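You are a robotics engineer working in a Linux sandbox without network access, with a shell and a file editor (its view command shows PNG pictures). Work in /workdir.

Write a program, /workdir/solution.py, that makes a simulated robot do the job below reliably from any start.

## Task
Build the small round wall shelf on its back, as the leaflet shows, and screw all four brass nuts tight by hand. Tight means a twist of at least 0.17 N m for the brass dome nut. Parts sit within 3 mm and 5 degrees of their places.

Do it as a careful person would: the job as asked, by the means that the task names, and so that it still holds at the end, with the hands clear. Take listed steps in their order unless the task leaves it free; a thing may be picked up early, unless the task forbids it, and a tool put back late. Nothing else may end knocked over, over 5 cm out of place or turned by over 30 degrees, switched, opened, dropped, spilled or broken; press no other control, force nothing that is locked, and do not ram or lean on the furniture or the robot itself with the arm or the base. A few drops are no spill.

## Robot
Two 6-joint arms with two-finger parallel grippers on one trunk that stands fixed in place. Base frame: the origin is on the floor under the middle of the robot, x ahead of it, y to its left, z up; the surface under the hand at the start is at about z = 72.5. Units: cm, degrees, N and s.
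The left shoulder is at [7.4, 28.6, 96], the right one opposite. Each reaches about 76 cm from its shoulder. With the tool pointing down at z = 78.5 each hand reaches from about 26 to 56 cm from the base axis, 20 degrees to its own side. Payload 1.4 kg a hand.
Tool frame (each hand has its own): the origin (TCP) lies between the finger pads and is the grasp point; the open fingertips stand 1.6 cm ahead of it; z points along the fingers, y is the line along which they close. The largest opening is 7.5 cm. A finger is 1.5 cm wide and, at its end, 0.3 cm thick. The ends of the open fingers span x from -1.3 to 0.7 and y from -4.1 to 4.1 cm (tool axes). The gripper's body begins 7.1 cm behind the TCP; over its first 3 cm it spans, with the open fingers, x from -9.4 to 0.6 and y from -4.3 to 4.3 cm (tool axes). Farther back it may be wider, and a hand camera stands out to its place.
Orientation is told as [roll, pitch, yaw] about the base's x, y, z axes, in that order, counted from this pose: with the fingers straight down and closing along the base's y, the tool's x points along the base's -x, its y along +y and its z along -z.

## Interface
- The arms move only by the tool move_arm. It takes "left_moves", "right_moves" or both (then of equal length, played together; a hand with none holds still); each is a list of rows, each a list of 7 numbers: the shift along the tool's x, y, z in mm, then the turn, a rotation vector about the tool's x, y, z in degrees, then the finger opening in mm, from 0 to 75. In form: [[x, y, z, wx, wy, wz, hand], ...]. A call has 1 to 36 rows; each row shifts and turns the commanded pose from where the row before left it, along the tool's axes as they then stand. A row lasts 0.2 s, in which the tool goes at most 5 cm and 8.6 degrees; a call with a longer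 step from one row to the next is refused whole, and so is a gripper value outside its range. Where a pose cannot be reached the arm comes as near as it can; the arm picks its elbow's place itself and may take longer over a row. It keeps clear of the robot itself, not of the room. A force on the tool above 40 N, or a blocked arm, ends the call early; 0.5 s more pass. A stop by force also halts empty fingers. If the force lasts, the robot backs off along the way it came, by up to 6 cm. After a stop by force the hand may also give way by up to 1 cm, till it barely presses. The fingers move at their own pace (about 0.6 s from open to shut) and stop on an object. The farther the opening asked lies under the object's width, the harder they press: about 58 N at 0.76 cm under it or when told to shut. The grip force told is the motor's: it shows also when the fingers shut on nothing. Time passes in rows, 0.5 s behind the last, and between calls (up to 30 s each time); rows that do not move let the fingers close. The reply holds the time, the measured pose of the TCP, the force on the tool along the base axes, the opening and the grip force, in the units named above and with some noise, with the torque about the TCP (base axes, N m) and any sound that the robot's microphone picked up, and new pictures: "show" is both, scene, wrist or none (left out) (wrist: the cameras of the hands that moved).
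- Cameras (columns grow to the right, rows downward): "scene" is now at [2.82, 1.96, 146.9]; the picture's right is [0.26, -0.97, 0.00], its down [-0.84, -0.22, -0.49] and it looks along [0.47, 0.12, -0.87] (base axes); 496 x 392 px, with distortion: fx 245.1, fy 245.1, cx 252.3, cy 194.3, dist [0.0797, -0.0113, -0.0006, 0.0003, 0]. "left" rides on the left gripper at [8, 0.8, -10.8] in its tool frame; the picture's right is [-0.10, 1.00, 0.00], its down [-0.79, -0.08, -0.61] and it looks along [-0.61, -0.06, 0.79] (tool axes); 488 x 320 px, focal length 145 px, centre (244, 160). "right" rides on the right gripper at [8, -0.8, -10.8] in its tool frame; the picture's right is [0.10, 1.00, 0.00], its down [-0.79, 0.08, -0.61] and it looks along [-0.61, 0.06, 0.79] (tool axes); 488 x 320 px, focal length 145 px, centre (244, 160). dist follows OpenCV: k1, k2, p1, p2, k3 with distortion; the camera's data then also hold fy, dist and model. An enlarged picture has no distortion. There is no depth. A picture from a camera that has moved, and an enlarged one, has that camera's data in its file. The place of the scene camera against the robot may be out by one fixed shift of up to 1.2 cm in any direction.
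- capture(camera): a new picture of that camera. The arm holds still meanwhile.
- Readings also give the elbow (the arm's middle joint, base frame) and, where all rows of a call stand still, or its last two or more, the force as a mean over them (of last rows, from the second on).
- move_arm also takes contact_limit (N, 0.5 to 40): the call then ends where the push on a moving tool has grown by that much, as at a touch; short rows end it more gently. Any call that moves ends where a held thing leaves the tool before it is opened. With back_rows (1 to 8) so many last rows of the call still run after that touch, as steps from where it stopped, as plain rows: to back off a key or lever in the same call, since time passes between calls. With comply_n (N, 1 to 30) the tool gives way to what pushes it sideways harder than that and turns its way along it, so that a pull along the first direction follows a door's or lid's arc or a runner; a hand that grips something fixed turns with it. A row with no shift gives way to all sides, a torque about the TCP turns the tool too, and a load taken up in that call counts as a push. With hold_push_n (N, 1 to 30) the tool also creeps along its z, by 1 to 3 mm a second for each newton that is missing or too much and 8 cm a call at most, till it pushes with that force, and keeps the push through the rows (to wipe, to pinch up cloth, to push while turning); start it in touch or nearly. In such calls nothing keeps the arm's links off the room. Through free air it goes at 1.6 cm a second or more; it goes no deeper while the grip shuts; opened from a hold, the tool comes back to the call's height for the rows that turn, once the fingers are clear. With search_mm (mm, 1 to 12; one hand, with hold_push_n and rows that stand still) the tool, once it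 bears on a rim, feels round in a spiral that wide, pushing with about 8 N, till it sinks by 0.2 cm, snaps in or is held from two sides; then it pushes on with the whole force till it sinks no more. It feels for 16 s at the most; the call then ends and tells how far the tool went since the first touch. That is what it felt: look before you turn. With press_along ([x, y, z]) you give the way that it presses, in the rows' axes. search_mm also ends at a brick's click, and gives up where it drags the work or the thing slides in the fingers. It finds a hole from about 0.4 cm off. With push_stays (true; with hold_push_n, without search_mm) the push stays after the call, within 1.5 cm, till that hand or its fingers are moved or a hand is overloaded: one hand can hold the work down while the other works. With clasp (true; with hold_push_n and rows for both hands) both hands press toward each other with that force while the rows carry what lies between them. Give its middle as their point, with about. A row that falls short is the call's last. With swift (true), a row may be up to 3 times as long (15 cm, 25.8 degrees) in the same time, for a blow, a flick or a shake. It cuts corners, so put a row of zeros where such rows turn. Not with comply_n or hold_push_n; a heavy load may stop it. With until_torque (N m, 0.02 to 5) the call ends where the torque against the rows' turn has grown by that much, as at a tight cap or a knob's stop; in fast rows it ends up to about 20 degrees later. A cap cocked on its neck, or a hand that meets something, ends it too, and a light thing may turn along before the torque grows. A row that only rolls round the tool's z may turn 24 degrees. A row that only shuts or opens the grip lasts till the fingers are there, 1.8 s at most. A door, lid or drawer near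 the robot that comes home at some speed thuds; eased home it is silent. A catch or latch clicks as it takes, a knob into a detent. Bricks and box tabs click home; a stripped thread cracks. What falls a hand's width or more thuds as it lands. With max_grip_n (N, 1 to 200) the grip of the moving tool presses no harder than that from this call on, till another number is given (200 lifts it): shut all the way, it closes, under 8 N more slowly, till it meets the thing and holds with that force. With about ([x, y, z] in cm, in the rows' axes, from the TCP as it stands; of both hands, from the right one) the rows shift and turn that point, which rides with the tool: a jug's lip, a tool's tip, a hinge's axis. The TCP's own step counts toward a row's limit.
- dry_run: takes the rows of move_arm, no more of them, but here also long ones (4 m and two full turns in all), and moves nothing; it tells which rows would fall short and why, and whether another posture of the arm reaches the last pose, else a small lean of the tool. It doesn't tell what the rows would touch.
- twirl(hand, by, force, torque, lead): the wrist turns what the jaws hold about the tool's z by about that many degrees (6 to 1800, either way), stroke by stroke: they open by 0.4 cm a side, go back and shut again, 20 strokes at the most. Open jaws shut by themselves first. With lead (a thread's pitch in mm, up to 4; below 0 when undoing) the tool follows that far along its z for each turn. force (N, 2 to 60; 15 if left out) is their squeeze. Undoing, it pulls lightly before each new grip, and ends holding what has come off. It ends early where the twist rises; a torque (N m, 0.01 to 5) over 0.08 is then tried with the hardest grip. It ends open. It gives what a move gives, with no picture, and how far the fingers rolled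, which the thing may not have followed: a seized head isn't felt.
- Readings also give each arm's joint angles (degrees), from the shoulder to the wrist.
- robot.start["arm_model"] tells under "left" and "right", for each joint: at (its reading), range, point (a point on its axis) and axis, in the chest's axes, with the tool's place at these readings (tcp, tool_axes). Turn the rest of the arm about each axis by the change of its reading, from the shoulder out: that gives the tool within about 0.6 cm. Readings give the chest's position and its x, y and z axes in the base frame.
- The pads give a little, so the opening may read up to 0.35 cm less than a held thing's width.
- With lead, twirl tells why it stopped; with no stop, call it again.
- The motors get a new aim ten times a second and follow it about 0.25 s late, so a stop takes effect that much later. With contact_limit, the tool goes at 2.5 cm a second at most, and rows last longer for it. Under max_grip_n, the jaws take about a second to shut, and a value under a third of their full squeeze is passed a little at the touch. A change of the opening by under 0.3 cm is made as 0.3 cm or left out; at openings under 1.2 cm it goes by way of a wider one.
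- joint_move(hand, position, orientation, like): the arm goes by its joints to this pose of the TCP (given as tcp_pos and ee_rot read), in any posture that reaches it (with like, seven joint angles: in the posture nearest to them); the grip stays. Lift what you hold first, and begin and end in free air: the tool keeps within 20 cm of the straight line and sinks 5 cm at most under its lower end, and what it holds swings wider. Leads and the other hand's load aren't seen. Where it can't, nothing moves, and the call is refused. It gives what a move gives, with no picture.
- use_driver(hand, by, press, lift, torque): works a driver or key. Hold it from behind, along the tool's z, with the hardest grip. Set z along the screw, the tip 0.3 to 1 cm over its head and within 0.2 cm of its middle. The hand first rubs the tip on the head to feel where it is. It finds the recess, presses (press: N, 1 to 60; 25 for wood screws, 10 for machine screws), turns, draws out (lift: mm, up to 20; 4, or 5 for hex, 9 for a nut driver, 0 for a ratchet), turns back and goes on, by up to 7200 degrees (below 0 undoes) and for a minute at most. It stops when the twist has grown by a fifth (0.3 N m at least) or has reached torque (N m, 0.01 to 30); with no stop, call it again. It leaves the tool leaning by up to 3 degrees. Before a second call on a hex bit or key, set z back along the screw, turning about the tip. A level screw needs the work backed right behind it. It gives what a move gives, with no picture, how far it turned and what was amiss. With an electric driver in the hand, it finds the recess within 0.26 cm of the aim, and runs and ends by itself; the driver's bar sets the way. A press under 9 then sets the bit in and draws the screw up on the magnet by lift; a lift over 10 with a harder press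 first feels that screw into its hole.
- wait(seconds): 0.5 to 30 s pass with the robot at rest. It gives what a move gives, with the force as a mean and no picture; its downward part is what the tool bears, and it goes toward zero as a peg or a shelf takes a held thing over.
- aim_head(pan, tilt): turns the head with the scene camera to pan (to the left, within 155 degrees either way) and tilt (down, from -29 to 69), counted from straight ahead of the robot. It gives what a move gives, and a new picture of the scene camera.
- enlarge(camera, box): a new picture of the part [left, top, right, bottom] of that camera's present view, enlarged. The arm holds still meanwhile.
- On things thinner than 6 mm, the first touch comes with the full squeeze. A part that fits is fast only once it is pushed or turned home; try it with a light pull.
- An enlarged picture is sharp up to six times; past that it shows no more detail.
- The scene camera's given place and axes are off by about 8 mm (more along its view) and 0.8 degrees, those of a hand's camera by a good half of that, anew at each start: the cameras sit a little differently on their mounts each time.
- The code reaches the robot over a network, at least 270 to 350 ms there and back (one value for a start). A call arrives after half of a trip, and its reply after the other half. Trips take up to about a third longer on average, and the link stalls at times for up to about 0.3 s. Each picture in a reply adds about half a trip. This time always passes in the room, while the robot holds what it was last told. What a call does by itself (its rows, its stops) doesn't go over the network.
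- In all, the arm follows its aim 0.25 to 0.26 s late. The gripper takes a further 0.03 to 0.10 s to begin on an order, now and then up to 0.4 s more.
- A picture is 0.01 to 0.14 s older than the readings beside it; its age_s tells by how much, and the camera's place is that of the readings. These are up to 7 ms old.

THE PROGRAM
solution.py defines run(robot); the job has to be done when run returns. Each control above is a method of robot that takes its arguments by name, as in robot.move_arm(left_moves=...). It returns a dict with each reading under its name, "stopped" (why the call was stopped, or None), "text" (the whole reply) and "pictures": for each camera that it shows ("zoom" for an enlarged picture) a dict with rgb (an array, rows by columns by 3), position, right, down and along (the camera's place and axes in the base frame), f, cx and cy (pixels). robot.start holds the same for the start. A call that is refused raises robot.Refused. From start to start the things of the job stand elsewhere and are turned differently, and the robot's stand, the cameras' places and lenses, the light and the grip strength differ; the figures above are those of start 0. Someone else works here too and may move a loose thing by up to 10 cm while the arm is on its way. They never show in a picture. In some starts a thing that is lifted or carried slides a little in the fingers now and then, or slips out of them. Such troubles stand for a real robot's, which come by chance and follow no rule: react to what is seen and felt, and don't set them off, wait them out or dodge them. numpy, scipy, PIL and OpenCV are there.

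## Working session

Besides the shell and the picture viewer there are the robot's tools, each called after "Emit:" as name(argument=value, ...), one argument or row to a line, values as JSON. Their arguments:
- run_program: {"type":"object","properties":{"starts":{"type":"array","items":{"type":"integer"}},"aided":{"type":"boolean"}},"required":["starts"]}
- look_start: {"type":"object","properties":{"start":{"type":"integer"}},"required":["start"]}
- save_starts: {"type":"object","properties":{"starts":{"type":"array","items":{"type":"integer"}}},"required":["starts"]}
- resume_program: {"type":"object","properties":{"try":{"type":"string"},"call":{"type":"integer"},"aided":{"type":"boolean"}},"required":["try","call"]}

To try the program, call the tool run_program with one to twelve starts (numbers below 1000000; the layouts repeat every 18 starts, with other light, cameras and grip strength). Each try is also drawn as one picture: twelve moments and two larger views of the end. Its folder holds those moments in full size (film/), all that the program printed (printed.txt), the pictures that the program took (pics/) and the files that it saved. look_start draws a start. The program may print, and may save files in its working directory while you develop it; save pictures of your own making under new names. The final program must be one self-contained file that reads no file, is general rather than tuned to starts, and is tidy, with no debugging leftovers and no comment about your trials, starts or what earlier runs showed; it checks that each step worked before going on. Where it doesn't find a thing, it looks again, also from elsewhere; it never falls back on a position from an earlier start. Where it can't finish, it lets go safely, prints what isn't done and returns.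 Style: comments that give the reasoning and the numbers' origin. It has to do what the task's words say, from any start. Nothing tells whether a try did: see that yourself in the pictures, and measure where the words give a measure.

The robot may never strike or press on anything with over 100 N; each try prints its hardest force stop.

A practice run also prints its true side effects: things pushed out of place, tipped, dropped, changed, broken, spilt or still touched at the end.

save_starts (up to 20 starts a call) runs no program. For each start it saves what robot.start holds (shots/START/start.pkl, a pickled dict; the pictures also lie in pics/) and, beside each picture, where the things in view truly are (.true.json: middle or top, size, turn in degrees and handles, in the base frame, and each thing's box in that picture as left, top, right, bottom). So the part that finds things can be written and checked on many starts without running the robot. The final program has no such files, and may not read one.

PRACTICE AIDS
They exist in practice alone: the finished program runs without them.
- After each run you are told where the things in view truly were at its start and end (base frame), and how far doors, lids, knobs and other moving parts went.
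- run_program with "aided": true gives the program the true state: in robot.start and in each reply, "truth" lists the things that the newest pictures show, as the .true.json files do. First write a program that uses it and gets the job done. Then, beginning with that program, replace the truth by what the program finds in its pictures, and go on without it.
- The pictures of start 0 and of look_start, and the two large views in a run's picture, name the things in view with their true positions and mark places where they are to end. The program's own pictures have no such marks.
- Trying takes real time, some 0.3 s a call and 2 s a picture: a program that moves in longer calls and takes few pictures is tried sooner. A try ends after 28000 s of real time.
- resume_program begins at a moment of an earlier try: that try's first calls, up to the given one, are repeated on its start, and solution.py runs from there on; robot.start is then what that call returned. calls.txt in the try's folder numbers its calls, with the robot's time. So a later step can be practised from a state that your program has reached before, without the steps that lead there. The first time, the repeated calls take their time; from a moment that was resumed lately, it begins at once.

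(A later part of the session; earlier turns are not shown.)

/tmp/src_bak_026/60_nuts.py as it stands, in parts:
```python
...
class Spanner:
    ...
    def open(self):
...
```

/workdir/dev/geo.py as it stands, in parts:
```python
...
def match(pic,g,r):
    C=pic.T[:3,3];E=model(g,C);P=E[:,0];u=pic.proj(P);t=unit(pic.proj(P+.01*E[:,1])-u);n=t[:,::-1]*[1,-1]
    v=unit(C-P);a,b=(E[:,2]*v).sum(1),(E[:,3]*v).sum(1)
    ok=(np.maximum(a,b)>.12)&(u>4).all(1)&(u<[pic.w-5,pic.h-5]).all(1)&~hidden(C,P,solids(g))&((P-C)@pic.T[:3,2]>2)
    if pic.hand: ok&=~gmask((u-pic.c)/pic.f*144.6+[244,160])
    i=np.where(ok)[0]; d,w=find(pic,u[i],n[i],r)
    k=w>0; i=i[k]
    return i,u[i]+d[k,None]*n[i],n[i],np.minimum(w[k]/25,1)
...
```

```bash
cd /workdir; for s in 36 42 52; do echo == $s; grep -E "NUT|STROKE|TWIST|TROUBLE|stances.*" runs/027_start$s/notes.txt | sed -n '5,48p' | cut -c1-190; done
```

```text
== 36
[478 738s 1140] stances right (0, -1) {20: (26, 33, 90), 25: (20, 33, 120), 30: (23, 33, 120), 35: (26, 33, 120), 40: (24, 33, 150), 45: (27, 33, 150)}
[507 798s 1232] STROKE True [ 0.08 -0.02 -0.01] [ 36.49  52.34  49.01  62.98 112.6   60.09]
[510 798s 1238] NUT turned 118 yaw -27 gap 0.58 w 2.4 hand off [-0.04  0.03 -0.21] hoop [ 0.   -0.01 -0.02] [45.48  9.74] -0.6
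[516 807s 1249] NUT turned 118 yaw 92 gap 0.58 w 4.2 hand off [0.28 0.   1.06] hoop [-0.    0.    0.04] [45.48  9.74] -0.5
[520 822s 1281] STROKE True [ 0.18 -0.16  0.01] [ 36.27  53.43  46.39  65.09 112.28  60.21]
[523 822s 1287] NUT turned 237 yaw -27 gap 0.56 w 2.2 hand off [ 0.05 -0.    0.11] hoop [-0.01 -0.01 -0.06] [45.47  9.73] -0.6
[529 830s 1300] NUT turned 237 yaw 92 gap 0.54 w 4.2 hand off [0.26 0.06 0.5 ] hoop [-0.    0.01  0.05] [45.47  9.74] -0.5
[533 847s 1333] STROKE True [ 0.   -0.05 -0.02] [ 36.25  53.47  46.67  64.69 112.29  59.9 ]
[536 847s 1338] NUT turned 355 yaw -27 gap 0.52 w 2.3 hand off [ 0.05 -0.    0.04] hoop [ 0.01 -0.01 -0.04] [45.48  9.73] -0.6
[542 855s 1352] NUT turned 355 yaw 92 gap 0.51 w 4.2 hand off [0.4  0.11 0.03] hoop [0.   0.01 0.04] [45.48  9.75] -0.5
[546 870s 1383] STROKE True [ 0.29 -0.23  0.06] [ 36.07  53.13  47.87  63.92 111.74  60.31]
[549 870s 1388] NUT turned 475 yaw -27 gap 0.49 w 2.3 hand off [ 0.06 -0.04 -0.22] hoop [-0.01 -0.01 -0.14] [45.47  9.73] -0.7
[556 881s 1403] NUT turned 475 yaw 92 gap 0.47 w 4.3 hand off [ 0.24 -0.04 -0.09] hoop [-0.    0.01  0.1 ] [45.47  9.75] -0.6
[560 896s 1437] STROKE True [0.16 0.03 0.06] [ 36.03  52.81  48.29  63.51 111.67  60.29]
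[563 896s 1442] NUT turned 595 yaw -27 gap 0.45 w 2.2 hand off [ 0.07 -0.04 -0.13] hoop [-0.01 -0.01 -0.11] [45.45  9.74] -0.7
[569 905s 1462] NUT turned 595 yaw 92 gap 0.43 w 4.2 hand off [ 0.27 -0.22  0.02] hoop [ 0.07  0.03 -0.2 ] [45.53  9.78] -0.9
[572 919s 1497] STROKE True [ 0.   -0.02  0.02] [ 36.5   51.69  50.39  61.7  112.92  60.15]
[575 919s 1503] NUT turned 715 yaw -27 gap 0.41 w 2.4 hand off [ 0.09 -0.05  0.03] hoop [ 0.03 -0.   -0.06] [45.56  9.77] -1.0
[581 927s 1520] NUT turned 715 yaw 92 gap 0.41 w 4.2 hand off [ 0.19  0.07 -0.  ] hoop [-0.01  0.    0.1 ] [45.55  9.78] -0.9
[583 939s 1550] STROKE True [-0.01 -0.14  0.02] [ 36.05  53.7   46.88  64.1  112.22  59.78]
[586 939s 1556] NUT turned 835 yaw -27 gap 0.39 w 2.2 hand off [ 0.24 -0.12 -0.08] hoop [ 0.04 -0.01  0.05] [45.59  9.77] -0.8
[592 948s 1574] NUT turned 835 yaw 92 gap 0.38 w 4.2 hand off [-0.09 -0.08 -0.02] hoop [-0.01  0.    0.11] [45.59  9.77] -0.7
[594 962s 1609] STROKE True [-0.01  0.03  0.04] [ 36.18  54.22  45.71  65.31 111.38  59.97]
[597 962s 1615] NUT turned 954 yaw -27 gap 0.35 w 2.3 hand off [-0.02  0.04 -0.05] hoop [-0.   -0.01 -0.13] [45.59  9.76] -0.8
[604 972s 1640] NUT turned 954 yaw 93 gap 0.34 w 4.2 hand off [-0.04 -0.03 -0.28] hoop [-0.01  0.02  0.1 ] [45.58  9.78] -0.7
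[609 988s 1673] STROKE True [-0.12  0.16  0.09] [ 36.1   52.85  49.    62.19 111.88  59.49]
[612 988s 1679] NUT turned 1074 yaw -27 gap 0.32 w 2.4 hand off [ 0.11 -0.05 -0.29] hoop [ 0.06 -0.01  0.07] [45.64  9.77] -0.7
[619 998s 1700] NUT turned 1074 yaw 92 gap 0.32 w 4.2 hand off [0.35 0.01 0.28] hoop [0.   0.01 0.12] [45.65  9.78] -0.5
[622 1013s 1743] STROKE True [0.06 0.   0.  ] [ 36.22  53.37  47.77  63.49 111.82  60.  ]
[625 1013s 1749] NUT turned 1193 yaw -27 gap 0.28 w 2.2 hand off [ 0.03 -0.01 -0.13] hoop [-0.02 -0.01 -0.18] [45.63  9.76] -0.7
[632 1023s 1770] NUT turned 1193 yaw 93 gap 0.28 w 4.2 hand off [ 0.29  0.22 -0.12] hoop [-0.01  0.01  0.1 ] [45.62  9.77] -0.6
[636 1038s 1807] STROKE True [-0.21  0.14  0.04] [ 36.16  53.08  48.07  63.48 111.61  59.97]
[639 1038s 1813] NUT turned 1313 yaw -27 gap 0.25 w 2.3 hand off [-0.04  0.01 -0.05] hoop [-0.02 -0.01 -0.19] [45.6   9.76] -0.8
[645 1048s 1833] NUT turned 1313 yaw 92 gap 0.24 w 4.2 hand off [ 0.03 -0.   -0.19] hoop [-0.01  0.01  0.11] [45.59  9.78] -0.7
[647 1059s 1862] STROKE True [-0.16  0.1   0.03] [ 36.04  53.13  48.6   62.79 111.53  59.71]
[650 1059s 1868] NUT turned 1432 yaw -27 gap 0.22 w 2.4 hand off [ 0.05 -0.03 -0.26] hoop [ 0.02 -0.01 -0.08] [45.61  9.76] -0.8
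[656 1068s 1893] NUT turned 1432 yaw 93 gap 0.21 w 4.2 hand off [ 0.16  0.08 -0.19] hoop [-0.01  0.01  0.1 ] [45.61  9.77] -0.7
[658 1081s 1932] STROKE True [ 0.05  0.04 -0.02] [ 35.99  53.37  48.24  62.86 111.79  59.91]
[661 1081s 1938] NUT turned 1552 yaw -27 gap 0.18 w 2.2 hand off [ 0.11 -0.06 -0.27] hoop [ 0.04 -0.02  0.01] [45.65  9.75] -0.7
[668 1091s 1961] NUT turned 1552 yaw 93 gap 0.18 w 4.2 hand off [0.04 0.03 0.17] hoop [-0.01  0.01  0.12] [45.64  9.76] -0.5
[670 1103s 1997] STROKE True [-0.11  0.06  0.03] [ 36.12  54.07  46.18  64.51 112.01  59.37]
[673 1103s 2003] NUT turned 1671 yaw -27 gap 0.15 w 2.3 hand off [ 0.06 -0.02  0.09] hoop [ 0.02 -0.01 -0.07] [45.66  9.75] -0.6
[680 1114s 2027] NUT turned 1671 yaw 93 gap 0.15 w 4.2 hand off [ 0.2   0.01 -0.18] hoop [0.01 0.01 0.15] [45.67  9.76] -0.5
[682 1125s 2060] STROKE True [ 0.2  -0.27  0.07] [ 36.1   52.58  49.99  61.4  112.19  59.6 ]
== 42
[529 830s 1335] stances right (0, -1) {35: (44, 29, 60), 40: (34, 29, 90), 45: (36, 29, 90)}
[563 896s 1419] STROKE True [ 0.06  0.   -0.01] [ 35.12  56.18  48.89  46.   120.6   44.6 ]
[566 896s 1424] NUT turned 89 yaw -16 gap 0.57 w 2.4 hand off [-0.09  0.03 -0.23] hoop [ 0.02 -0.01 -0.02] [50.74  9.22] 3.6
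[572 905s 1437] NUT turned 89 yaw 74 gap 0.58 w 4.2 hand off [0.03 0.11 0.89] hoop [-0.01  0.01 -0.04] [50.73  9.22] 3.6
[576 920s 1466] STROKE True [ 0.04 -0.05 -0.01] [ 34.71  59.26  42.04  50.91 120.    44.2 ]
[579 920s 1472] NUT turned 178 yaw -16 gap 0.56 w 2.4 hand off [-0.02  0.01  0.07] hoop [0.2  0.03 0.49] [50.93  9.25] 4.1
[586 930s 1491] NUT turned 178 yaw 74 gap 0.56 w 4.2 hand off [-0.08  0.05  0.23] hoop [-0.   -0.    0.17] [50.93  9.25] 4.3
[589 942s 1517] STROKE True [-0.04 -0.06  0.04] [ 34.36  60.11  40.21  51.71 119.57  43.61]
[592 942s 1525] NUT turned 268 yaw -15 gap 0.53 w 2.4 hand off [ 0.11 -0.04  0.22] hoop [ 0.05 -0.    0.13] [50.98  9.24] 4.4
[599 951s 1544] NUT turned 268 yaw 73 gap 0.40 w 4.2 hand off [-0.66 -0.15 -0.22] hoop [ 0.46 -0.16  1.38] [51.44  9.09] 5.8
[602 965s 1567] STROKE True [-0.1  -0.06 -0.04] [ 34.35  62.71  36.1   52.7  120.88  42.81]
[605 965s 1573] NUT turned 356 yaw -15 gap 0.36 w 2.3 hand off [ 0.38 -0.17 -0.08] hoop [ 0.02  0.01 -0.44] [51.46  9.1 ] 5.3
[612 974s 1593] NUT turned 356 yaw 74 gap 0.50 w 4.2 hand off [0.36 0.21 0.48] hoop [-0.08  0.    0.53] [51.38  9.1 ] 5.9
[616 987s 1623] STROKE True [-0.04  0.   -0.01] [ 33.96  62.79  36.2   52.5  119.95  43.37]
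[619 987s 1631] NUT turned 446 yaw -16 gap 0.48 w 2.2 hand off [ 0.28 -0.07 -0.1 ] hoop [ 0.03 -0.    0.03] [51.4  9.1] 5.9
[626 997s 1654] NUT turned 446 yaw 74 gap 0.48 w 4.2 hand off [-0.38 -0.12 -0.27] hoop [ 0.27 -0.04  1.09] [51.67  9.06] 7.0
[630 1011s 1685] STROKE True [ 0.08 -0.04  0.02] [ 33.8   65.21  31.18  55.27 119.4   43.53]
[633 1011s 1692] NUT turned 535 yaw -16 gap 0.46 w 2.2 hand off [-0.03  0.01 -0.05] hoop [0.05 0.01 0.1 ] [51.72  9.06] 7.1
[639 1022s 1712] NUT turned 535 yaw 72 gap 0.44 w 4.2 hand off [-0.25 -0.33  0.31] hoop [ 0.26 -0.03  0.8 ] [51.98  9.04] 7.9
[642 1034s 1741] STROKE True [-0.13 -0.12  0.03] [ 33.26  59.96  42.28  44.9  116.28  36.03]
[645 1034s 1747] NUT turned 616 yaw -9 gap 0.44 w 2.2 hand off [-0.18  0.04  0.04] hoop [0.1  0.02 0.48] [52.09  9.06] 8.4
[652 1046s 1770] NUT turned 616 yaw 68 gap 0.42 w 4.2 hand off [ 0.1   0.08 -0.03] hoop [ 0.03 -0.01  0.24] [52.12  9.06] 8.6
[654 1056s 1795] STROKE True [ 0.02 -0.18 -0.01] [ 32.69  61.76  38.69  46.91 115.23  35.5 ]
[657 1056s 1802] NUT turned 692 yaw -8 gap 0.43 w 2.4 hand off [ 0.08 -0.01 -0.03] hoop [ 0.03 -0.01 -0.03] [52.15  9.04] 8.6
[664 1068s 1824] NUT turned 692 yaw 68 gap 0.41 w 4.2 hand off [0.25 0.02 0.92] hoop [ 0.   -0.01  0.14] [52.15  9.04] 8.7
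[670 1086s 1857] STROKE True [ 0.05 -0.07 -0.02] [ 33.02  63.06  36.2   48.92 116.    36.41]
[673 1086s 1864] NUT turned 771 yaw -9 gap 0.40 w 2.4 hand off [-0.    0.02 -0.09] hoop [ 0.03 -0.01 -0.09] [52.18  9.03] 8.6
[680 1098s 1884] NUT turned 771 yaw 67 gap 0.39 w 4.2 hand off [-0.21  0.09 -0.43] hoop [ 0.   -0.    0.17] [52.18  9.02] 8.8
[683 1110s 1910] STROKE True [-0.03 -0.13  0.02] [ 32.76  63.4   35.28  49.29 115.43  36.  ]
[686 1110s 1916] NUT turned 848 yaw -9 gap 0.38 w 2.2 hand off [ 0.07 -0.    0.05] hoop [ 0.02  0.   -0.08] [52.2   9.03] 8.7
[693 1122s 1934] NUT turned 848 yaw 68 gap 0.36 w 4.2 hand off [ 0.19 -0.03  0.54] hoop [-0.   -0.01  0.18] [52.19  9.02] 8.9
[699 1140s 1971] STROKE True [ 0.   -0.06  0.01] [ 33.19  63.11  36.49  49.38 115.6   36.52]
[702 1140s 1978] NUT turned 926 yaw -9 gap 0.36 w 2.3 hand off [-0.3   0.08 -0.39] hoop [-0.06  0.   -0.28] [52.13  9.02] 8.6
[708 1151s 1996] NUT turned 926 yaw 68 gap 0.34 w 4.2 hand off [ 0.04 -0.    0.09] hoop [-0.    0.    0.09] [52.13  9.03] 8.7
[710 1161s 2017] STROKE True [ 0.   -0.04  0.  ] [ 32.64  63.09  35.5   49.59 114.52  35.82]
[713 1161s 2023] NUT turned 1003 yaw -8 gap 0.33 w 2.4 hand off [-0.01  0.    0.15] hoop [ 0.03 -0.01 -0.05] [52.16  9.02] 8.7
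[719 1172s 2041] NUT turned 1003 yaw 68 gap 0.32 w 4.2 hand off [0.19 0.08 0.66] hoop [ 0.01 -0.01  0.17] [52.17  9.01] 8.9
[723 1184s 2066] STROKE True [ 0.11 -0.15  0.01] [ 33.04  65.31  31.11  52.71 115.8   36.93]
[726 1184s 2072] NUT turned 1081 yaw -10 gap 0.31 w 2.4 hand off [-0.11  0.03  0.16] hoop [ 0.03 -0.   -0.  ] [52.2  9. ] 8.9
[733 1194s 2095] NUT turned 1081 yaw 13 gap 0.29 w 4.2 hand off [-0.21 -0.82 -0.38] hoop [ 0.14 -0.03 -0.15] [52.34  8.97] 8.7
[739 1212s 2132] STROKE True [-0.03  0.01 -0.02] [ 33.71  64.89  32.72  50.62 118.14  36.5 ]
[742 1212s 2138] NUT turned 1147 yaw -10 gap 0.28 w 2.3 hand off [-0.34  0.1   0.08] hoop [0.22 0.09 0.64] [52.56  9.06] 9.3
[749 1223s 2157] NUT turned 1147 yaw 64 gap 0.31 w 4.2 hand off [-0.15 -0.14  0.49] hoop [ 0.01 -0.    0.25] [52.57  9.06] 9.6
[755 1237s 2176] STROKE False [ 0.07 -0.1  -0.17] [ 24.16  57.82  48.04  37.44  71.88 -19.61]
== 52
[434 699s 992] stances right (0, -1) {10: (19, 43, 180), 15: (14, 43, 180), 20: (12, 43, 180), 25: (16, 43, 165), 30: (18, 43, 165), 35: (22, 43, 150), 40: (24, 43, 150), 45: (27, 43, 150)}
[490 799s 1173] STROKE True [ 0.25 -0.2   0.04] [ 46.91  49.87  52.89  75.61 109.5   89.92]
[493 799s 1179] NUT turned 178 yaw -47 gap 0.57 w 2.2 hand off [-0.02 -0.04 -0.16] hoop [ 0.    0.01 -0.09] [36.52 14.03] -1.4
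[499 809s 1193] NUT turned 178 yaw 133 gap 0.58 w 4.2 hand off [0.23 0.59 0.82] hoop [-0.01 -0.02  0.09] [36.51 14.02] -1.3
[502 827s 1234] STROKE True [ 0.09 -0.1   0.07] [ 46.7   50.85  50.81  77.29 109.29  89.19]
[505 827s 1240] NUT turned 357 yaw -47 gap 0.52 w 2.2 hand off [-0.   -0.03  0.02] hoop [ 0.01  0.02 -0.09] [36.52 14.03] -1.4
[511 837s 1254] NUT turned 357 yaw 133 gap 0.51 w 4.2 hand off [0.28 0.1  0.61] hoop [-0.02 -0.02  0.06] [36.5  14.02] -1.3
[516 857s 1296] STROKE True [-0.12  0.22  0.05] [ 47.02  49.71  53.49  75.08 109.59  89.72]
[519 857s 1303] NUT turned 537 yaw -47 gap 0.46 w 2.2 hand off [-0.02 -0.01 -0.19] hoop [ 0.01  0.02 -0.17] [36.51 14.03] -1.5
[526 868s 1329] TROUBLE the far right nut Trouble('the part or the back hoop is not where it was')
[535 892s 1347] NUT turned 537 yaw 43 gap 0.40 w 4.2 hand off [-0.22 -0.29  3.07] hoop [-0.   -0.02  0.05] [32.27 11.4 ] 24.1
[542 903s 1355] NUT turned 537 yaw 132 gap 0.47 w 4.2 hand off [0.41 0.14 0.37] hoop [ 0.   -0.   -0.26] [32.28 11.4 ] 23.9
[546 922s 1396] STROKE True [0.09 0.01 0.05] [ 47.12  52.02  49.11  77.58 109.49  89.73]
[549 922s 1402] NUT turned 717 yaw -47 gap 0.43 w 2.4 hand off [ 0.06 -0.08 -0.07] hoop [ 0.    0.   -0.08] [32.28 11.4 ] 23.8
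[555 932s 1417] NUT turned 717 yaw 132 gap 0.42 w 4.2 hand off [0.08 0.16 0.14] hoop [-0.02 -0.01 -0.04] [32.26 11.39] 23.7
[557 948s 1456] STROKE True [ 0.14 -0.04  0.02] [ 47.04  51.12  50.48  76.36 109.49  89.29]
[560 948s 1463] NUT turned 896 yaw -47 gap 0.38 w 2.4 hand off [ 0.06 -0.08  0.09] hoop [0.02 0.02 0.1 ] [32.28 11.41] 23.8
[566 959s 1483] NUT turned 896 yaw 133 gap 0.38 w 4.2 hand off [ 0.28 -0.03  0.36] hoop [-0.02 -0.02  0.02] [32.26 11.39] 23.9
[569 975s 1526] STROKE True [0.   0.03 0.09] [ 47.29  51.38  50.29  76.7  109.94  89.42]
[572 975s 1536] NUT turned 1075 yaw -47 gap 0.33 w 2.2 hand off [ 0.05 -0.06  0.03] hoop [ 0.01  0.01 -0.02] [32.27 11.41] 23.8
[579 986s 1565] TROUBLE the far right nut Trouble('the part or the back hoop is not where it was')
[587 1009s 1592] NUT turned 1075 yaw 44 gap 0.24 w 4.2 hand off [-0.63 -0.07  2.73] hoop [-0.    0.01  0.08] [32.09 10.31] 46.6
[594 1020s 1603] NUT turned 1075 yaw 120 gap 0.35 w 4.2 hand off [-0.13 -0.08  0.74] hoop [-0.    0.01 -0.1 ] [32.09 10.31] 46.5
[600 1042s 1654] STROKE True [ 0.05 -0.12 -0.02] [ 47.84  60.48  31.88  74.48 109.38  55.17]
[603 1042s 1663] NUT turned 1218 yaw -14 gap 0.29 w 2.2 hand off [-0.11 -0.07  0.73] hoop [0.62 0.16 1.87] [32.71 10.47] 48.4
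[611 1054s 1685] NUT turned 1218 yaw 108 gap 0.22 w 4.2 hand off [-0.48 -0.69  0.79] hoop [-0.1  -0.11 -0.38] [32.6  10.36] 48.0
[617 1076s 1733] STROKE True [ 0.44 -0.11  0.13] [ 47.49  62.31  30.31  73.31 106.88  46.4 ]
[620 1076s 1742] NUT turned 1350 yaw -5 gap 0.25 w 2.2 hand off [ 0.06  0.03 -0.03] hoop [ 0.13  0.06 -0.02] [32.73 10.42] 48.0
[627 1087s 1770] NUT turned 1350 yaw 108 gap 0.21 w 4.2 hand off [-0.73 -0.4  -0.31] hoop [-0.01 -0.01  0.33] [32.72 10.41] 48.4
[633 1102s 1798] STROKE False [-0.1   0.39 -0.11] [ 43.84  58.67  40.07  70.27  72.39 -72.58]
[636 1102s 1809] TROUBLE the far right nut Trouble('the part or the back hoop is not where it was')
[641 1115s 1844] TROUBLE the far right nut Trouble('the right arm was stopped on its way')
[644 1118s 1846] TROUBLE the far right nut Trouble('the right arm was stopped on its way')
[647 1122s 1849] TROUBLE the far right nut Trouble('the right arm was stopped on its way')
```

```bash
cd /workdir && cat > dev/drift.py <<'E'
import sys,re,glob,numpy as np
for d in sorted(glob.glob('/workdir/runs/%s_start*'%sys.argv[1])):
    prev=None; last=''; out=[]; S={'stroke':[], 'swing':[], 'tight':[]}
    for l in open(d+'/notes.txt'):
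        m=re.match(r'\[(\d+) (\d+)s \d+\] (\S+)',l)
        if not m: continue
        k=m.group(3)
        if k=='NUT':
            r=re.search(r'turned (\S+) yaw (\S+) gap (\S+) w (\S+) hand off \[(.*?)\] hoop \[(.*?)\] \[(.*?)\] (\S+)',l)
            p=np.r_[np.array(r.group(7).split(),float),float(r.group(8))]
            ph='stroke' if last=='STROKE' else 'tight' if last=='TWIST' else 'swing'
            if prev is not None:
                dd=np.hypot(*(p-prev)[:2]); S[ph].append(dd)
                if dd>0.45 or abs((p-prev)[2])>2: out.append('%s@%s:%.1f/%.0f%s'%(ph,m.group(1),dd,(p-prev)[2],'!' if last=='TROUBLE' else ''))
            prev=p
        if k in('NUT','STROKE','TWIST','TROUBLE'): last=k
        if k=='stances' and prev is not None: out.append('|')
    print(d[-7:],{k:(len(v),round(float(np.sum(v)),1)) for k,v in S.items()},' '.join(out)[:420])
E
python3 dev/drift.py 027; grep -H STOPPED runs/027_*/notes.txt | cut -c10-210 | grep -v -i "torque\|twist" | head -50
```

```text
start36 {'stroke': (54, 1.3), 'swing': (63, 1.0), 'tight': (9, 1.4)} tight@730:0.9/-4 | | |
start37 {'stroke': (53, 3.2), 'swing': (64, 16.7), 'tight': (6, 1.0)} swing@774:0.7/3 swing@788:0.8/3 swing@894:0.8/-4! | | stroke@1285:1.4/0 swing@1316:12.5/67! tight@1462:0.5/6 | | |
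start38 {'stroke': (13, 1.2), 'swing': (22, 5.3), 'tight': (2, 0.2)} swing@1364:0.7/3 swing@1401:0.7/-10! swing@1431:1.6/6! swing@1460:1.1/-9!
start39 {'stroke': (54, 1.2), 'swing': (62, 0.5), 'tight': (8, 0.4)} | | |
start40 {'stroke': (54, 10.7), 'swing': (64, 7.5), 'tight': (7, 0.6)} | | swing@990:2.7/10! stroke@1110:0.6/2 swing@1141:1.3/-4 swing@1157:1.6/-5! | | stroke@1382:7.4/23
start41 {'stroke': (83, 2.6), 'swing': (91, 11.2), 'tight': (7, 0.4)} swing@968:8.9/46! | | |
start42 {'stroke': (26, 1.9), 'swing': (38, 6.4), 'tight': (1, 0.2)} swing@599:0.5/1 swing@834:4.4/-23!
start45 {'stroke': (37, 0.7), 'swing': (37, 0.3), 'tight': (2, 0.9)} tight@775:0.8/-6 | |
start47 {'stroke': (58, 2.1), 'swing': (69, 1.7), 'tight': (10, 0.7)} | | |
start50 {'stroke': (54, 1.3), 'swing': (73, 13.1), 'tight': (13, 0.5)} swing@608:1.3/9! swing@679:7.4/42! swing@708:2.9/18! swing@777:0.6/4 | | | |
start51 {'stroke': (24, 0.6), 'swing': (25, 0.5), 'tight': (2, 0.1)} | | | | | | |
start52 {'stroke': (7, 0.9), 'swing': (10, 6.4), 'tight': (0, 0.0)} swing@535:5.0/26! swing@587:1.1/23! stroke@603:0.6/2
start36/notes.txt:[564 900s 1451] STOPPED stopped in row 2 (right hand): the force on the tool passed its limit at 40 N (the readings are from after the stop); the commanded pose is now the measured on
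start37/notes.txt:[789 1379s 2729] STOPPED None ["right hand out of reach, approached as far as the arm can: row 1 (row 1: the arm can't take that pose from this posture; short by 0.8 cm and 1.0 degree
start37/notes.txt:[1810 3531s 8363] STOPPED stopped in row 8 (left hand): the arm was blocked (hand on something outside); the commanded pose is now the measured one [] [ 29.29  48.98  79.28   7.71 128
start37/notes.txt:[1811 3534s 8387] STOPPED stopped in row 10 (left hand): the arm was blocked (hand on something outside); the commanded pose is now the measured one [] [ 29.31  48.53  80.44   6.13 12
start37/notes.txt:[1812 3538s 8409] STOPPED stopped in row 10 (left hand): the arm was blocked (hand on something outside); the commanded pose is now the measured one [] [ 29.3   48.48  80.6    5.91 12
start37/notes.txt:[1813 3541s 8432] STOPPED stopped in row 10 (left hand): the arm was blocked (hand on something outside); the commanded pose is now the measured one [] [ 29.28  48.4   80.9    5.49 12
start37/notes.txt:[1814 3545s 8456] STOPPED stopped in row 10 (left hand): the arm was blocked (hand on something outside); the commanded pose is now the measured one [] [ 29.24  48.22  81.15   5.13 12
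start37/notes.txt:[1815 3549s 8489] STOPPED stopped in row 18 (left hand): the arm was blocked (hand on something outside); the commanded pose is now the measured one [] [ 29.48  51.33  74.12  14.22 12
start37/notes.txt:[1817 3553s 8514] STOPPED stopped in row 9 (left hand): the arm was blocked (hand on something outside); the commanded pose is now the measured one [] [ 29.61  49.85  78.     9.   129
start37/notes.txt:[1818 3555s 8533] STOPPED stopped in row 9 (left hand): the arm was blocked (hand on something outside); the commanded pose is now the measured one [] [ 29.63  48.9   80.63   5.13 129
start37/notes.txt:[1819 3559s 8559] STOPPED stopped in row 11 (left hand): the arm was blocked (hand on something outside); the commanded pose is now the measured one [] [ 29.65  48.38  81.95   3.13 12
start37/notes.txt:[1820 3563s 8586] STOPPED stopped in row 11 (left hand): the arm was blocked (hand on something outside); the commanded pose is now the measured one [] [ 29.64  48.04  83.02   1.52 12
start37/notes.txt:[1821 3566s 8613] STOPPED stopped in row 11 (left hand): the arm was blocked (hand on something outside); the commanded pose is now the measured one [] [ 29.7   47.76  83.69   0.38 12
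start37/notes.txt:[1822 3570s 8642] STOPPED stopped in row 11 (left hand): the arm was blocked (hand on something outside); the commanded pose is now the measured one [] [ 29.65  47.55  84.49  -0.82 12
start37/notes.txt:[1823 3573s 8670] STOPPED stopped in row 11 (left hand): the arm was blocked (hand on something outside); the commanded pose is now the measured one [] [ 29.6   47.5   84.63  -1.3  12
start37/notes.txt:[2301 4897s 10310] STOPPED stopped in row 8 (left hand): the arm was blocked (hand on something outside); the commanded pose is now the measured one [] [ 23.5   46.49  88.12  -9.47 10
start37/notes.txt:[2302 4900s 10343] STOPPED stopped in row 9 (left hand): the arm was blocked (hand on something outside); the commanded pose is now the measured one [] [ 23.52  46.31  89.29 -11.52 10
start37/notes.txt:[2303 4904s 10380] STOPPED stopped in row 9 (left hand): the arm was blocked (hand on something outside); the commanded pose is now the measured one [] [ 23.45  46.3   89.71 -12.29 10
start37/notes.txt:[2304 4907s 10416] STOPPED stopped in row 9 (left hand): the arm was blocked (hand on something outside); the commanded pose is now the measured one [] [ 23.42  46.29  89.72 -12.39 10
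start37/notes.txt:[2305 4910s 10449] STOPPED stopped in row 9 (left hand): the arm was blocked (hand on something outside); the commanded pose is now the measured one [] [ 23.48  46.24  90.2  -13.4  10
start37/notes.txt:[2306 4913s 10489] STOPPED stopped in row 9 (left hand): the arm was blocked (hand on something outside); the commanded pose is now the measured one [] [ 23.51  46.22  90.04 -12.99 10
start37/notes.txt:[2309 4922s 10574] STOPPED stopped in row 9 (left hand): the arm was blocked (hand on something outside); the commanded pose is now the measured one [] [ 23.91  46.87  89.11 -12.22 10
start37/notes.txt:[2310 4926s 10616] STOPPED stopped in row 10 (left hand): the arm was blocked (hand on something outside); the commanded pose is now the measured one [] [ 23.93  46.47  91.02 -15.47 1
start37/notes.txt:[2311 4929s 10656] STOPPED stopped in row 10 (left hand): the arm was blocked (hand on something outside); the commanded pose is now the measured one [] [ 23.92  46.28  92.13 -17.48 1
start37/notes.txt:[2312 4932s 10694] STOPPED stopped in row 10 (left hand): the arm was blocked (hand on something outside); the commanded pose is now the measured one [] [ 23.9   46.13  92.76 -18.57 1
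start37/notes.txt:[2313 4936s 10732] STOPPED stopped in row 10 (left hand): the arm was blocked (hand on something outside); the commanded pose is now the measured one [] [ 23.89  46.05  93.32 -19.57 1
start37/notes.txt:[2314 4939s 10768] STOPPED stopped in row 10 (left hand): the arm was blocked (hand on something outside); the commanded pose is now the measured one [] [ 23.92  45.93  93.91 -20.8  1
start37/notes.txt:[2315 4943s 10804] STOPPED stopped in row 10 (left hand): the arm was blocked (hand on something outside); the commanded pose is now the measured one [] [ 23.84  45.68  94.53 -21.48 1
start38/notes.txt:[1481 2353s 4695] STOPPED None ['right hand out of reach, approached as far as the arm can: row 1 (row 1: the arm is stretched; short by 0.3 cm and 1.0 degrees)'] [ 17.18  68.06  18.4
start40/notes.txt:[1276 2369s 5329] STOPPED stopped in row 4 (left hand): the force on the tool passed its limit at 41 N (the readings are from after the stop); the commanded pose is now the measured o
start40/notes.txt:[1277 2371s 5349] STOPPED stopped in row 5 (left hand): the force on the tool passed its limit at 44 N (the readings are from after the stop); the commanded pose is now the measured o
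start42/notes.txt:[730 1194s 2090] STOPPED stopped in row 5 (right hand): the force on the tool passed its limit at 40 N (the readings are from after the stop); the commanded pose is now the measured o
start42/notes.txt:[765 1253s 2207] STOPPED None ["right hand out of reach, approached as far as the arm can: row 2 (row 2: the arm can't take that pose from this posture; short by 0.4 cm and 1.0 degree
start42/notes.txt:[811 1317s 2337] STOPPED None ['right hand out of reach, approached as far as the arm can: row 1 (row 1: the arm is stretched; short by 0.7 cm and 1.0 degrees)'] [ 22.37  71.31  18.01
start42/notes.txt:[1032 1731s 3065] STOPPED None ['right hand out of reach, approached as far as the arm can: row 2 (row 2: the arm is stretched; short by 0.5 cm and 0.0 degrees)'] [ 22.15  73.09  18.7
start50/notes.txt:[1189 2091s 4259] STOPPED stopped in row 7 (right hand): the held thing left the tool; the commanded pose is now the measured one [] [-19.69  20.13 132.39  10.68  92.42   2.79]
start51/notes.txt:[805 1497s 3056] STOPPED stopped in row 1 (right hand): the force on the tool passed its limit at 40 N (the readings are from after the stop); the commanded pose is now the measured o
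start51/notes.txt:[940 1821s 3981] STOPPED stopped in row 5 (left hand): the arm was blocked (hand on something outside); the commanded pose is now the measured one [] [ 58.6   64.26  55.92  18.61  81.
start51/notes.txt:[941 1823s 3996] STOPPED stopped in row 7 (left hand): the arm was blocked (hand on something outside); the commanded pose is now the measured one [] [ 58.62  64.83  54.72  20.01  81.
start51/notes.txt:[965 1889s 4210] STOPPED stopped in row 1 (left hand): the force on the tool passed its limit at 40 N (the readings are from after the stop); the commanded pose is now the measured on
start51/notes.txt:[1107 2360s 5354] STOPPED stopped in row 5 (left hand): the arm was blocked (hand on something outside); the commanded pose is now the measured one [] [59.61 65.61 53.1  20.19 80.51 -
start51/notes.txt:[1108 2362s 5367] STOPPED stopped in row 6 (left hand): the arm was blocked (hand on something outside); the commanded pose is now the measured one [] [59.62 66.32 51.71 21.7  80.5  -
start51/notes.txt:[1544 3774s 8047] STOPPED stopped in row 19 (left hand): the force on the tool passed its limit at 42 N (the readings are from after the stop); the commanded pose is now the measured 
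start51/notes.txt:[1545 3778s 8061] STOPPED stopped in row 14 (left hand): the force on the tool passed its limit at 45 N (the readings are from after the stop); the commanded pose is now the measured 
start51/notes.txt:[1546 3781s 8075] STOPPED stopped in row 14 (left hand): the force on the tool passed its limit at 44 N (the readings are from after the stop); the commanded pose is now the measured 
start52/notes.txt:[639 1112s 1842] STOPPED None ['right hand out of reach, approached as far as the arm can: row 5 (row 5: joint 4 at its end (1 is at the shoulder); short by 1.2 cm and 2.0 degrees)'] 
start52/notes.txt:[640 1113s 1843] STOPPED None ['right hand out of reach, approached as far as the arm can: row 2 (row 2: joint 4 at its end (1 is at the shoulder); short by 2.8 cm and 5.0 degrees)'] 
start52/notes.txt:[641 1115s 1844] STOPPED None ['right hand out of reach, approached as far as the arm can: row 2 (row 2: joint 4 at its end (1 is at the shoulder); short by 2.6 cm and 5.0 degrees)'] 
start52/notes.txt:[642 1116s 1844] STOPPED None ['right hand out of reach, approached as far as the arm can: row 2 (row 2: joint 4 at its end (1 is at the shoulder); short by 1.8 cm and 3.0 degrees)'] 
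start52/notes.txt:[643 1117s 1845] STOPPED None ['right hand out of reach, approached as far as the arm can: row 2 (row 2: joint 4 at its end (1 is at the shoulder); short by 2.7 cm and 5.0 degrees)'] 
```

```bash
cd /workdir && n=$(grep -n TROUBLE runs/027_start45/notes.txt | head -1 | cut -d: -f1); sed -n "$((n-16)),$((n+4))p" runs/027_start45/notes.txt | cut -c1-200; echo; echo == 51; grep -v -E "settle|step|FOLLOW|loose|^\[[0-9]+ [0-9]+s [0-9]+\] (NUT|STROKE)" runs/027_start51/notes.txt | awk -F'[][ ]' '$2>780 && $2<975' | cut -c1-170 | head -70
```

```text
[1100 2079s 3824] NUT turned 657 yaw 72 gap 0.46 w 4.2 hand off [ 0.22 -0.11  0.15] hoop [ 0.01 -0.    0.13] [45.63  4.47] -4.4
[1100 2079s 3824]    settle [-0.24  0.12 -0.15  0.36  0.62  0.49]
[1102 2094s 3860] STROKE True [ 0.04 -0.1   0.1 ] [ 16.55  48.61  55.51  69.79  71.7  -77.16]
[1105 2094s 3866] fit1105_297 0.7s 0.85/1446 0.66/58 0.79/1478 0.77/314 0.74/94 0.91/326 0.81/334 0.97/34 1.00/22 0.84/93 | [ 0.02 -0.01  0.03  0.06 -0.06  0.09] [-0.03  0.01 -0.03  0.01 -0.06  0.  ] 
[1105 2094s 3866] NUT turned 821 yaw -92 gap 0.36 w 2.4 hand off [-0.03  0.08  0.13] hoop [ 0.04 -0.01 -0.28] [45.67  4.47] -4.7
[1112 2106s 3888] fit1112_298 0.7s 0.91/482 0.64/56 0.87/1331 0.70/359 0.92/131 0.73/364 0.41/69 0.95/41 0.83/18 0.79/138 | [ 0.04  0.03  0.06 -0.   -0.12  0.03] [-0.01  0.01  0.02 -0.01  0.06 -0.  ] 
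[1112 2106s 3889] NUT turned 821 yaw 72 gap 0.40 w 4.2 hand off [ 0.26 -0.02  0.2 ] hoop [ 0.01 -0.01  0.22] [45.68  4.46] -4.5
[1112 2106s 3889]    settle [-0.27  0.03 -0.2   0.28  0.38  0.29]
[1113 2110s 3890]       step [ 0.    0.    0.44  0.19 -0.15  0.24] got [ 0.02  0.03  0.31  0.48 -0.03  0.69]
[1113 2110s 3890]    settle [ 0.03 -0.04 -0.04  0.11 -0.17 -0.35]
[1115 2121s 3925] STROKE True [ 0.05 -0.02  0.06] [ 16.53  48.61  55.97  69.32  71.27 -77.49]
[1118 2121s 3932] fit1118_299 0.8s 0.84/1439 0.68/57 0.79/1475 0.76/308 0.65/100 0.94/325 0.76/332 0.85/34 1.00/22 0.84/81 | [-0.   -0.01  0.04  0.04 -0.03  0.06] [-0.03  0.   -0.03  0.06 -0.05  0.  ]
[1118 2121s 3932] NUT turned 986 yaw -92 gap 0.32 w 2.3 hand off [-0.04 -0.04 -0.  ] hoop [-0.01  0.   -0.1 ] [45.67  4.47] -4.6
[1124 2131s 4001] fit1124_300 0.7s 0.03/495 0.16/51 0.10/1337 0.39/357 0.90/141 0.08/366 0.00/72 0.39/38 0.00/17 0.22/130 | [-0.06 -0.1  -0.03 -0.07  0.1  -0.12] [-0.   -0.    0.09 -0.   -0.    0.  ] 
[1124 2131s 4002] fit1124_301 0.8s 0.04/476 0.42/36 0.11/1329 0.41/389 0.95/152 0.08/356 0.00/73 0.20/41 0.00/18 0.29/136 | [-0.06 -0.12 -0.16  0.12  0.14 -0.18] [-0.01  0.   -0.14  0.02 -0.09  0.  ] 
[1124 2131s 4003] fit1124_302 0.9s 0.07/444 0.17/36 0.16/1368 0.42/394 0.95/169 0.25/270 0.01/74 0.18/39 0.17/18 0.27/127 | [-0.2  -0.27 -0.14  0.19  0.31 -0.58] [ 0.08  0.01  0.43  0.02  0.17 -0.  ] 
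[1124 2131s 4003] TROUBLE the far left nut Trouble('the part or the back hoop is not where it was')
[1124 2131s 4003] travel left [-57.7  19.   82.   77.   90.  -17. ] room 2.9
[1126 2142s 4009] fit1126_303 0.2s 0.07/497 0.00/18 0.10/1039 0.14/168 0.03/135 0.00/10 0.00/9 0.67/9 0.00/10 0.09/32 0.00/35 0.28/32 | [ 0.26 -0.42  0.    0.   -0.    0.53]
[1126 2142s 4010] fit1126_304 0.3s 0.18/570 0.00/20 0.12/1066 0.26/170 0.01/132 0.00/9 0.00/7 0.40/10 0.25/8 0.12/33 0.00/37 0.19/32 | [ 0.35 -0.06  0.    0.    0.   -3.52]
[1126 2142s 4010] fit1126_305 0.2s 0.17/571 0.00/20 0.10/1064 0.33/170 0.04/135 1.00/9 0.00/8 0.20/10 0.00/9 0.16/32 0.00/35 0.09/32 | [ 0.06  0.45  0.   -0.    0.   -0.  ]

== 51
[786 1449s 2904] fit0786_215 0.7s 0.78/795 0.38/34 0.79/24 0.91/1497 0.39/83 0.67/258 0.54/112 0.78/536 0.62/42 0.45/11 0.80/10 0.83/29 0.68/124 | [-0.03 -0.05 -0.01 -0.0
[791 1464s 2952] fit0791_216 0.7s 0.64/532 0.69/16 0.85/1335 0.49/71 0.62/426 0.48/295 0.44/433 0.77/56 0.60/25 0.65/89 | [-0.01 -0.02 -0.03 -0.1   0.03 -0.  ] [ 0.02 -0.
[798 1475s 2969] fit0798_217 0.7s 0.77/809 0.39/36 0.91/1436 0.23/60 0.64/264 0.54/114 0.77/544 0.67/42 0.55/11 0.64/11 0.85/26 0.72/122 | [ 0.01 -0.04 -0.01 -0.06 -0.03 
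[803 1492s 3038] fit0803_218 0.7s 0.62/529 0.33/3 0.86/1289 0.42/69 0.59/406 0.52/281 0.39/433 0.83/54 0.60/20 0.63/87 | [-0.   -0.03 -0.03 -0.12 -0.   -0.06] [ 0.01 -0.0
[805 1497s 3056] STOPPED stopped in row 1 (right hand): the force on the tool passed its limit at 40 N (the readings are from after the stop); the commanded pose is now t
[811 1504s 3065] fit0811_219 0.7s 0.72/803 0.42/36 0.91/1465 0.12/51 0.65/274 0.69/116 0.77/541 0.67/42 0.36/11 0.70/10 0.77/26 0.69/124 | [-0.   -0.01  0.01  0.   -0.09 
[813 1510s 3078] STOPPED stopped in row 4 (right hand): the torque grew by the amount asked; the commanded pose is now the measured one [] [ 44.66  15.04 109.12  52.41  7
[816 1510s 3086] fit0816_220 0.7s 0.67/1055 0.93/1315 0.64/185 0.60/215 0.60/203 0.62/523 0.36/14 0.58/38 0.62/8 0.46/65 0.67/70 | [ 0.05 -0.08  0.01 -0.01  0.03 -0.25] [
[822 1518s 3102] fit0822_221 0.7s 0.78/1561 0.83/1144 0.09/153 0.48/149 0.36/374 0.82/188 0.67/21 0.50/20 0.82/60 0.77/122 | [ 0.04 -0.07 -0.   -0.09 -0.12 -0.08] [ 0.03 
[830 1534s 3119] TWIST 1 twist 0.23 friction 0.11 w 2.27
[831 1535s 3125] TWIST 4 twist 0.28 friction 0.11 w 2.27
[832 1536s 3131] TWIST 8 twist 0.35 friction 0.11 w 2.27
[837 1539s 3143] fit0837_222 0.8s 0.75/1496 0.82/1108 0.28/222 0.51/184 0.45/384 0.70/290 0.95/22 0.54/28 0.53/58 0.74/120 | [ 0.03 -0.06 -0.01 -0.12 -0.17  0.19] [ 0.04 
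[837 1539s 3143] CHECKPOINT the near right nut
[837 1539s 3145] stances left (0, 1) {0: (22, -23, 180), 5: (20, -23, 180), 10: (17, -23, 180), 15: (14, -23, 180), 20: (12, -23, 180), 25: (14, -23, 180), 30: (17, -23, 
[838 1539s 3148] travel right [-57.7  19.   82.   77.   90.  -17. ] room 2.8
[840 1552s 3153] travel right [-11.37  12.52 134.31  26.37 103.94  60.43] room 2.5
[842 1556s 3157] fit0842_223 0.1s 0.64/137 | [-0.01 -0.02  0.01 -0.07  0.04  0.06]
[842 1556s 3157] fit0842_224 0.2s 0.64/137 | [-0.02 -0.02  0.01 -0.08  0.06  0.08]
[842 1556s 3157] fit0842_225 0.2s 0.63/137 | [-0.02 -0.02  0.01 -0.08  0.07  0.09]
[842 1556s 3157] fit0842_226 0.1s 0.83/66 | [ 0.08 -0.2  -0.01  0.04 -0.03 -0.  ]
[842 1556s 3157] identify nut 0.83 tilt 0 [ 29.97 -34.75  74.01] [-0. -0.  1.]
[842 1556s 3173] relay right yaw -41 lean 10 cost 46 to [ 33.46 -18.41  73.4 ] [ 0.17  0.02 -0.98]
[842 1556s 3173] travel right [-12.9   19.07 133.91  19.18  95.97  29.12] room 2.3
[844 1576s 3189] fit0844_227 0.2s 0.61/69 0.89/66 | [-0.02 -0.02  0.01 -0.04  0.02 -0.01] [ 0.01 -0.02 -0.01  0.05  0.09  0.  ]
[846 1579s 3191] fit0846_228 0.2s 0.64/66 0.85/66 | [ 0.01  0.02  0.    0.01 -0.02  0.01] [-0.01 -0.02  0.   -0.01  0.   -0.  ]
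[848 1583s 3197] width 2.38
[849 1583s 3198] fit0849_229 0.2s 0.74/57 0.93/42 | [ 0.01 -0.01  0.   -0.01 -0.02 -0.02] [ 0.   -0.   -0.07 -0.02 -0.18  0.  ]
[849 1583s 3198] in hand [ 0.12 -0.    1.25] height 0.06 tilt 0.1
[850 1586s 3201] travel right [ 20.03  26.72 121.68  22.7   92.95  13.21] room 2.3
[852 1590s 3206] fit0852_230 0.2s 0.90/340 0.74/53 0.81/444 0.92/98 0.93/43 | [ 0.   -0.08  0.02  0.15 -0.04 -0.27] [ 0.   -0.   -0.01 -0.06 -0.07  0.01]
[856 1598s 3215] travel right [-57.7  19.   82.   77.   90.  -17. ] room 4.0
[857 1604s 3220] travel left [ 62.26  59.28  57.22  34.44 104.8   32.89] room 3.0
[860 1615s 3227] fit0860_231 0.2s 0.60/60 0.92/115 0.83/570 | [-0.03 -0.1   0.13 -0.18 -0.15 -0.08]
[860 1615s 3227] fit0860_232 0.1s 0.91/66 | [-0.1   0.17 -0.   -0.06 -0.06  0.  ]
[860 1615s 3227] identify nut 0.91 tilt 0 [ 33.56 -18.49  74.02] [-0.  0.  1.]
[860 1615s 3227] direct left yaw -75 lean 25 cost 17
[860 1615s 3228] travel left [ 58.31  65.17  51.05  36.84  82.22 -10.72] room 3.5
[862 1622s 3232] fit0862_233 0.2s 0.65/420 0.76/66 | [ 0.06  0.02 -0.07  0.07 -0.09  0.01] [-0.02  0.    0.01 -0.05 -0.02 -0.  ]
[864 1625s 3244] fit0864_234 0.2s 0.00/6 0.65/403 0.75/64 | [ 0.   -0.02  0.06 -0.04 -0.02  0.01] [-0.01 -0.01 -0.   -0.03 -0.04  0.  ]
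[872 1642s 3353] width 0.0
[875 1646s 3381] travel left [ 61.87  59.19  63.    20.8  120.63  41.53] room 2.2
[877 1654s 3402] fit0877_235 0.2s 0.84/139 0.78/141 0.78/403 0.61/31 | [-0.03  0.04  0.16  0.25 -0.32  0.03]
[877 1654s 3403] fit0877_236 0.1s 0.93/58 | [ 0.22 -0.21  0.   -0.04 -0.02 -0.  ]
[877 1654s 3403] identify nut 0.93 tilt 0 [ 33.54 -18.48  74.02] [-0.  0.  1.]
[877 1654s 3403] direct left yaw -75 lean 25 cost 17
[877 1654s 3403] travel left [ 58.29  65.18  51.13  36.62  82.09 -10.63] room 2.4
[879 1661s 3423] fit0879_237 0.2s 0.00/3 0.69/349 0.82/62 | [ 0.02  0.03  0.1   0.03 -0.08 -0.02] [-0.01 -0.    0.    0.   -0.01  0.  ]
[888 1678s 3540] fit0888_238 0.2s 0.00/12 0.62/410 0.84/64 | [ 0.34  0.19  0.05  0.07 -0.22  0.34] [ 0.   -0.   -0.   -0.06 -0.01 -0.  ]
[896 1696s 3639] width 0.0
[899 1700s 3665] travel left [-57.7  19.   82.   77.   90.  -17. ] room 2.0
[901 1713s 3685] travel right [ 20.57  19.74 124.32  25.55 100.9   42.99] room 2.5
[903 1718s 3688] fit0903_239 0.2s 0.63/176 0.25/4 0.81/405 0.68/19 | [-0.06  0.01  0.07  0.12  0.11  0.03]
[903 1718s 3689] fit0903_240 0.1s 0.91/66 | [ 0.22 -0.01  0.   -0.02  0.01  0.  ]
[903 1718s 3689] identify nut 0.91 tilt 0 [ 33.54 -18.45  74.02] [0. 0. 1.]
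[903 1718s 3704] relay right yaw 23 lean 15 cost 48 to [ 33.45 -20.81  73.4 ] [ 0.26  0.02 -0.97]
[903 1718s 3704] travel left [-57.7  19.   82.   77.   90.  -17. ] room 12.5
[904 1736s 3714] travel right [ 20.43  23.43 127.43  14.99  90.39  -0.89] room 2.3
[906 1740s 3718] fit0906_241 0.2s 0.81/119 0.73/314 0.20/5 0.91/66 | [-0.03 -0.05 -0.02  0.05  0.08 -0.14] [ 0.01 -0.02 -0.01 -0.03  0.03 -0.  ]
[908 1744s 3720] fit0908_242 0.2s 0.87/103 0.00/5 0.69/321 0.00/5 0.85/66 | [ 0.01 -0.02 -0.01  0.05 -0.   -0.1 ] [-0.    0.    0.    0.03  0.04 -0.  ]
[910 1748s 3726] width 2.24
[911 1748s 3727] fit0911_243 0.2s 0.87/141 0.07/14 0.73/309 0.00/20 0.89/37 | [-0.02 -0.02 -0.02  0.03  0.04 -0.07] [-0.05 -0.02  0.    0.05  0.28 -0.02]
[911 1748s 3727] in hand [ 0.09 -0.01  1.33] height -0.01 tilt 0.4
[912 1751s 3731] travel left [-57.7  19.   82.   77.   90.  -17. ] room 12.8
[913 1753s 3734] travel right [ 16.58  21.98 129.33  14.89  94.28  13.72] room 2.9
[915 1757s 3740] fit0915_244 0.2s 0.92/319 0.93/88 0.83/360 0.97/86 0.82/38 | [-0.06  0.09  0.04  0.09 -0.04  0.2 ] [-0.    0.01 -0.   -0.03 -0.15  0.01]
[919 1764s 3748] travel right [-57.7  19.   82.   77.   90.  -17. ] room 3.9
[920 1770s 3752] travel left [ 63.15  65.75  44.73  40.49 104.58  32.84] room 2.1
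[923 1781s 3767] fit0923_245 0.2s 0.00/5 1.00/89 0.79/519 | [-0.11 -0.01 -0.11 -0.01  0.06  0.  ]
[923 1781s 3767] fit0923_246 0.0s 0.93/45 | [ 0.13 -0.21  0.01 -0.09  0.02  0.  ]
```

View /workdir/runs/027_start51/film.png

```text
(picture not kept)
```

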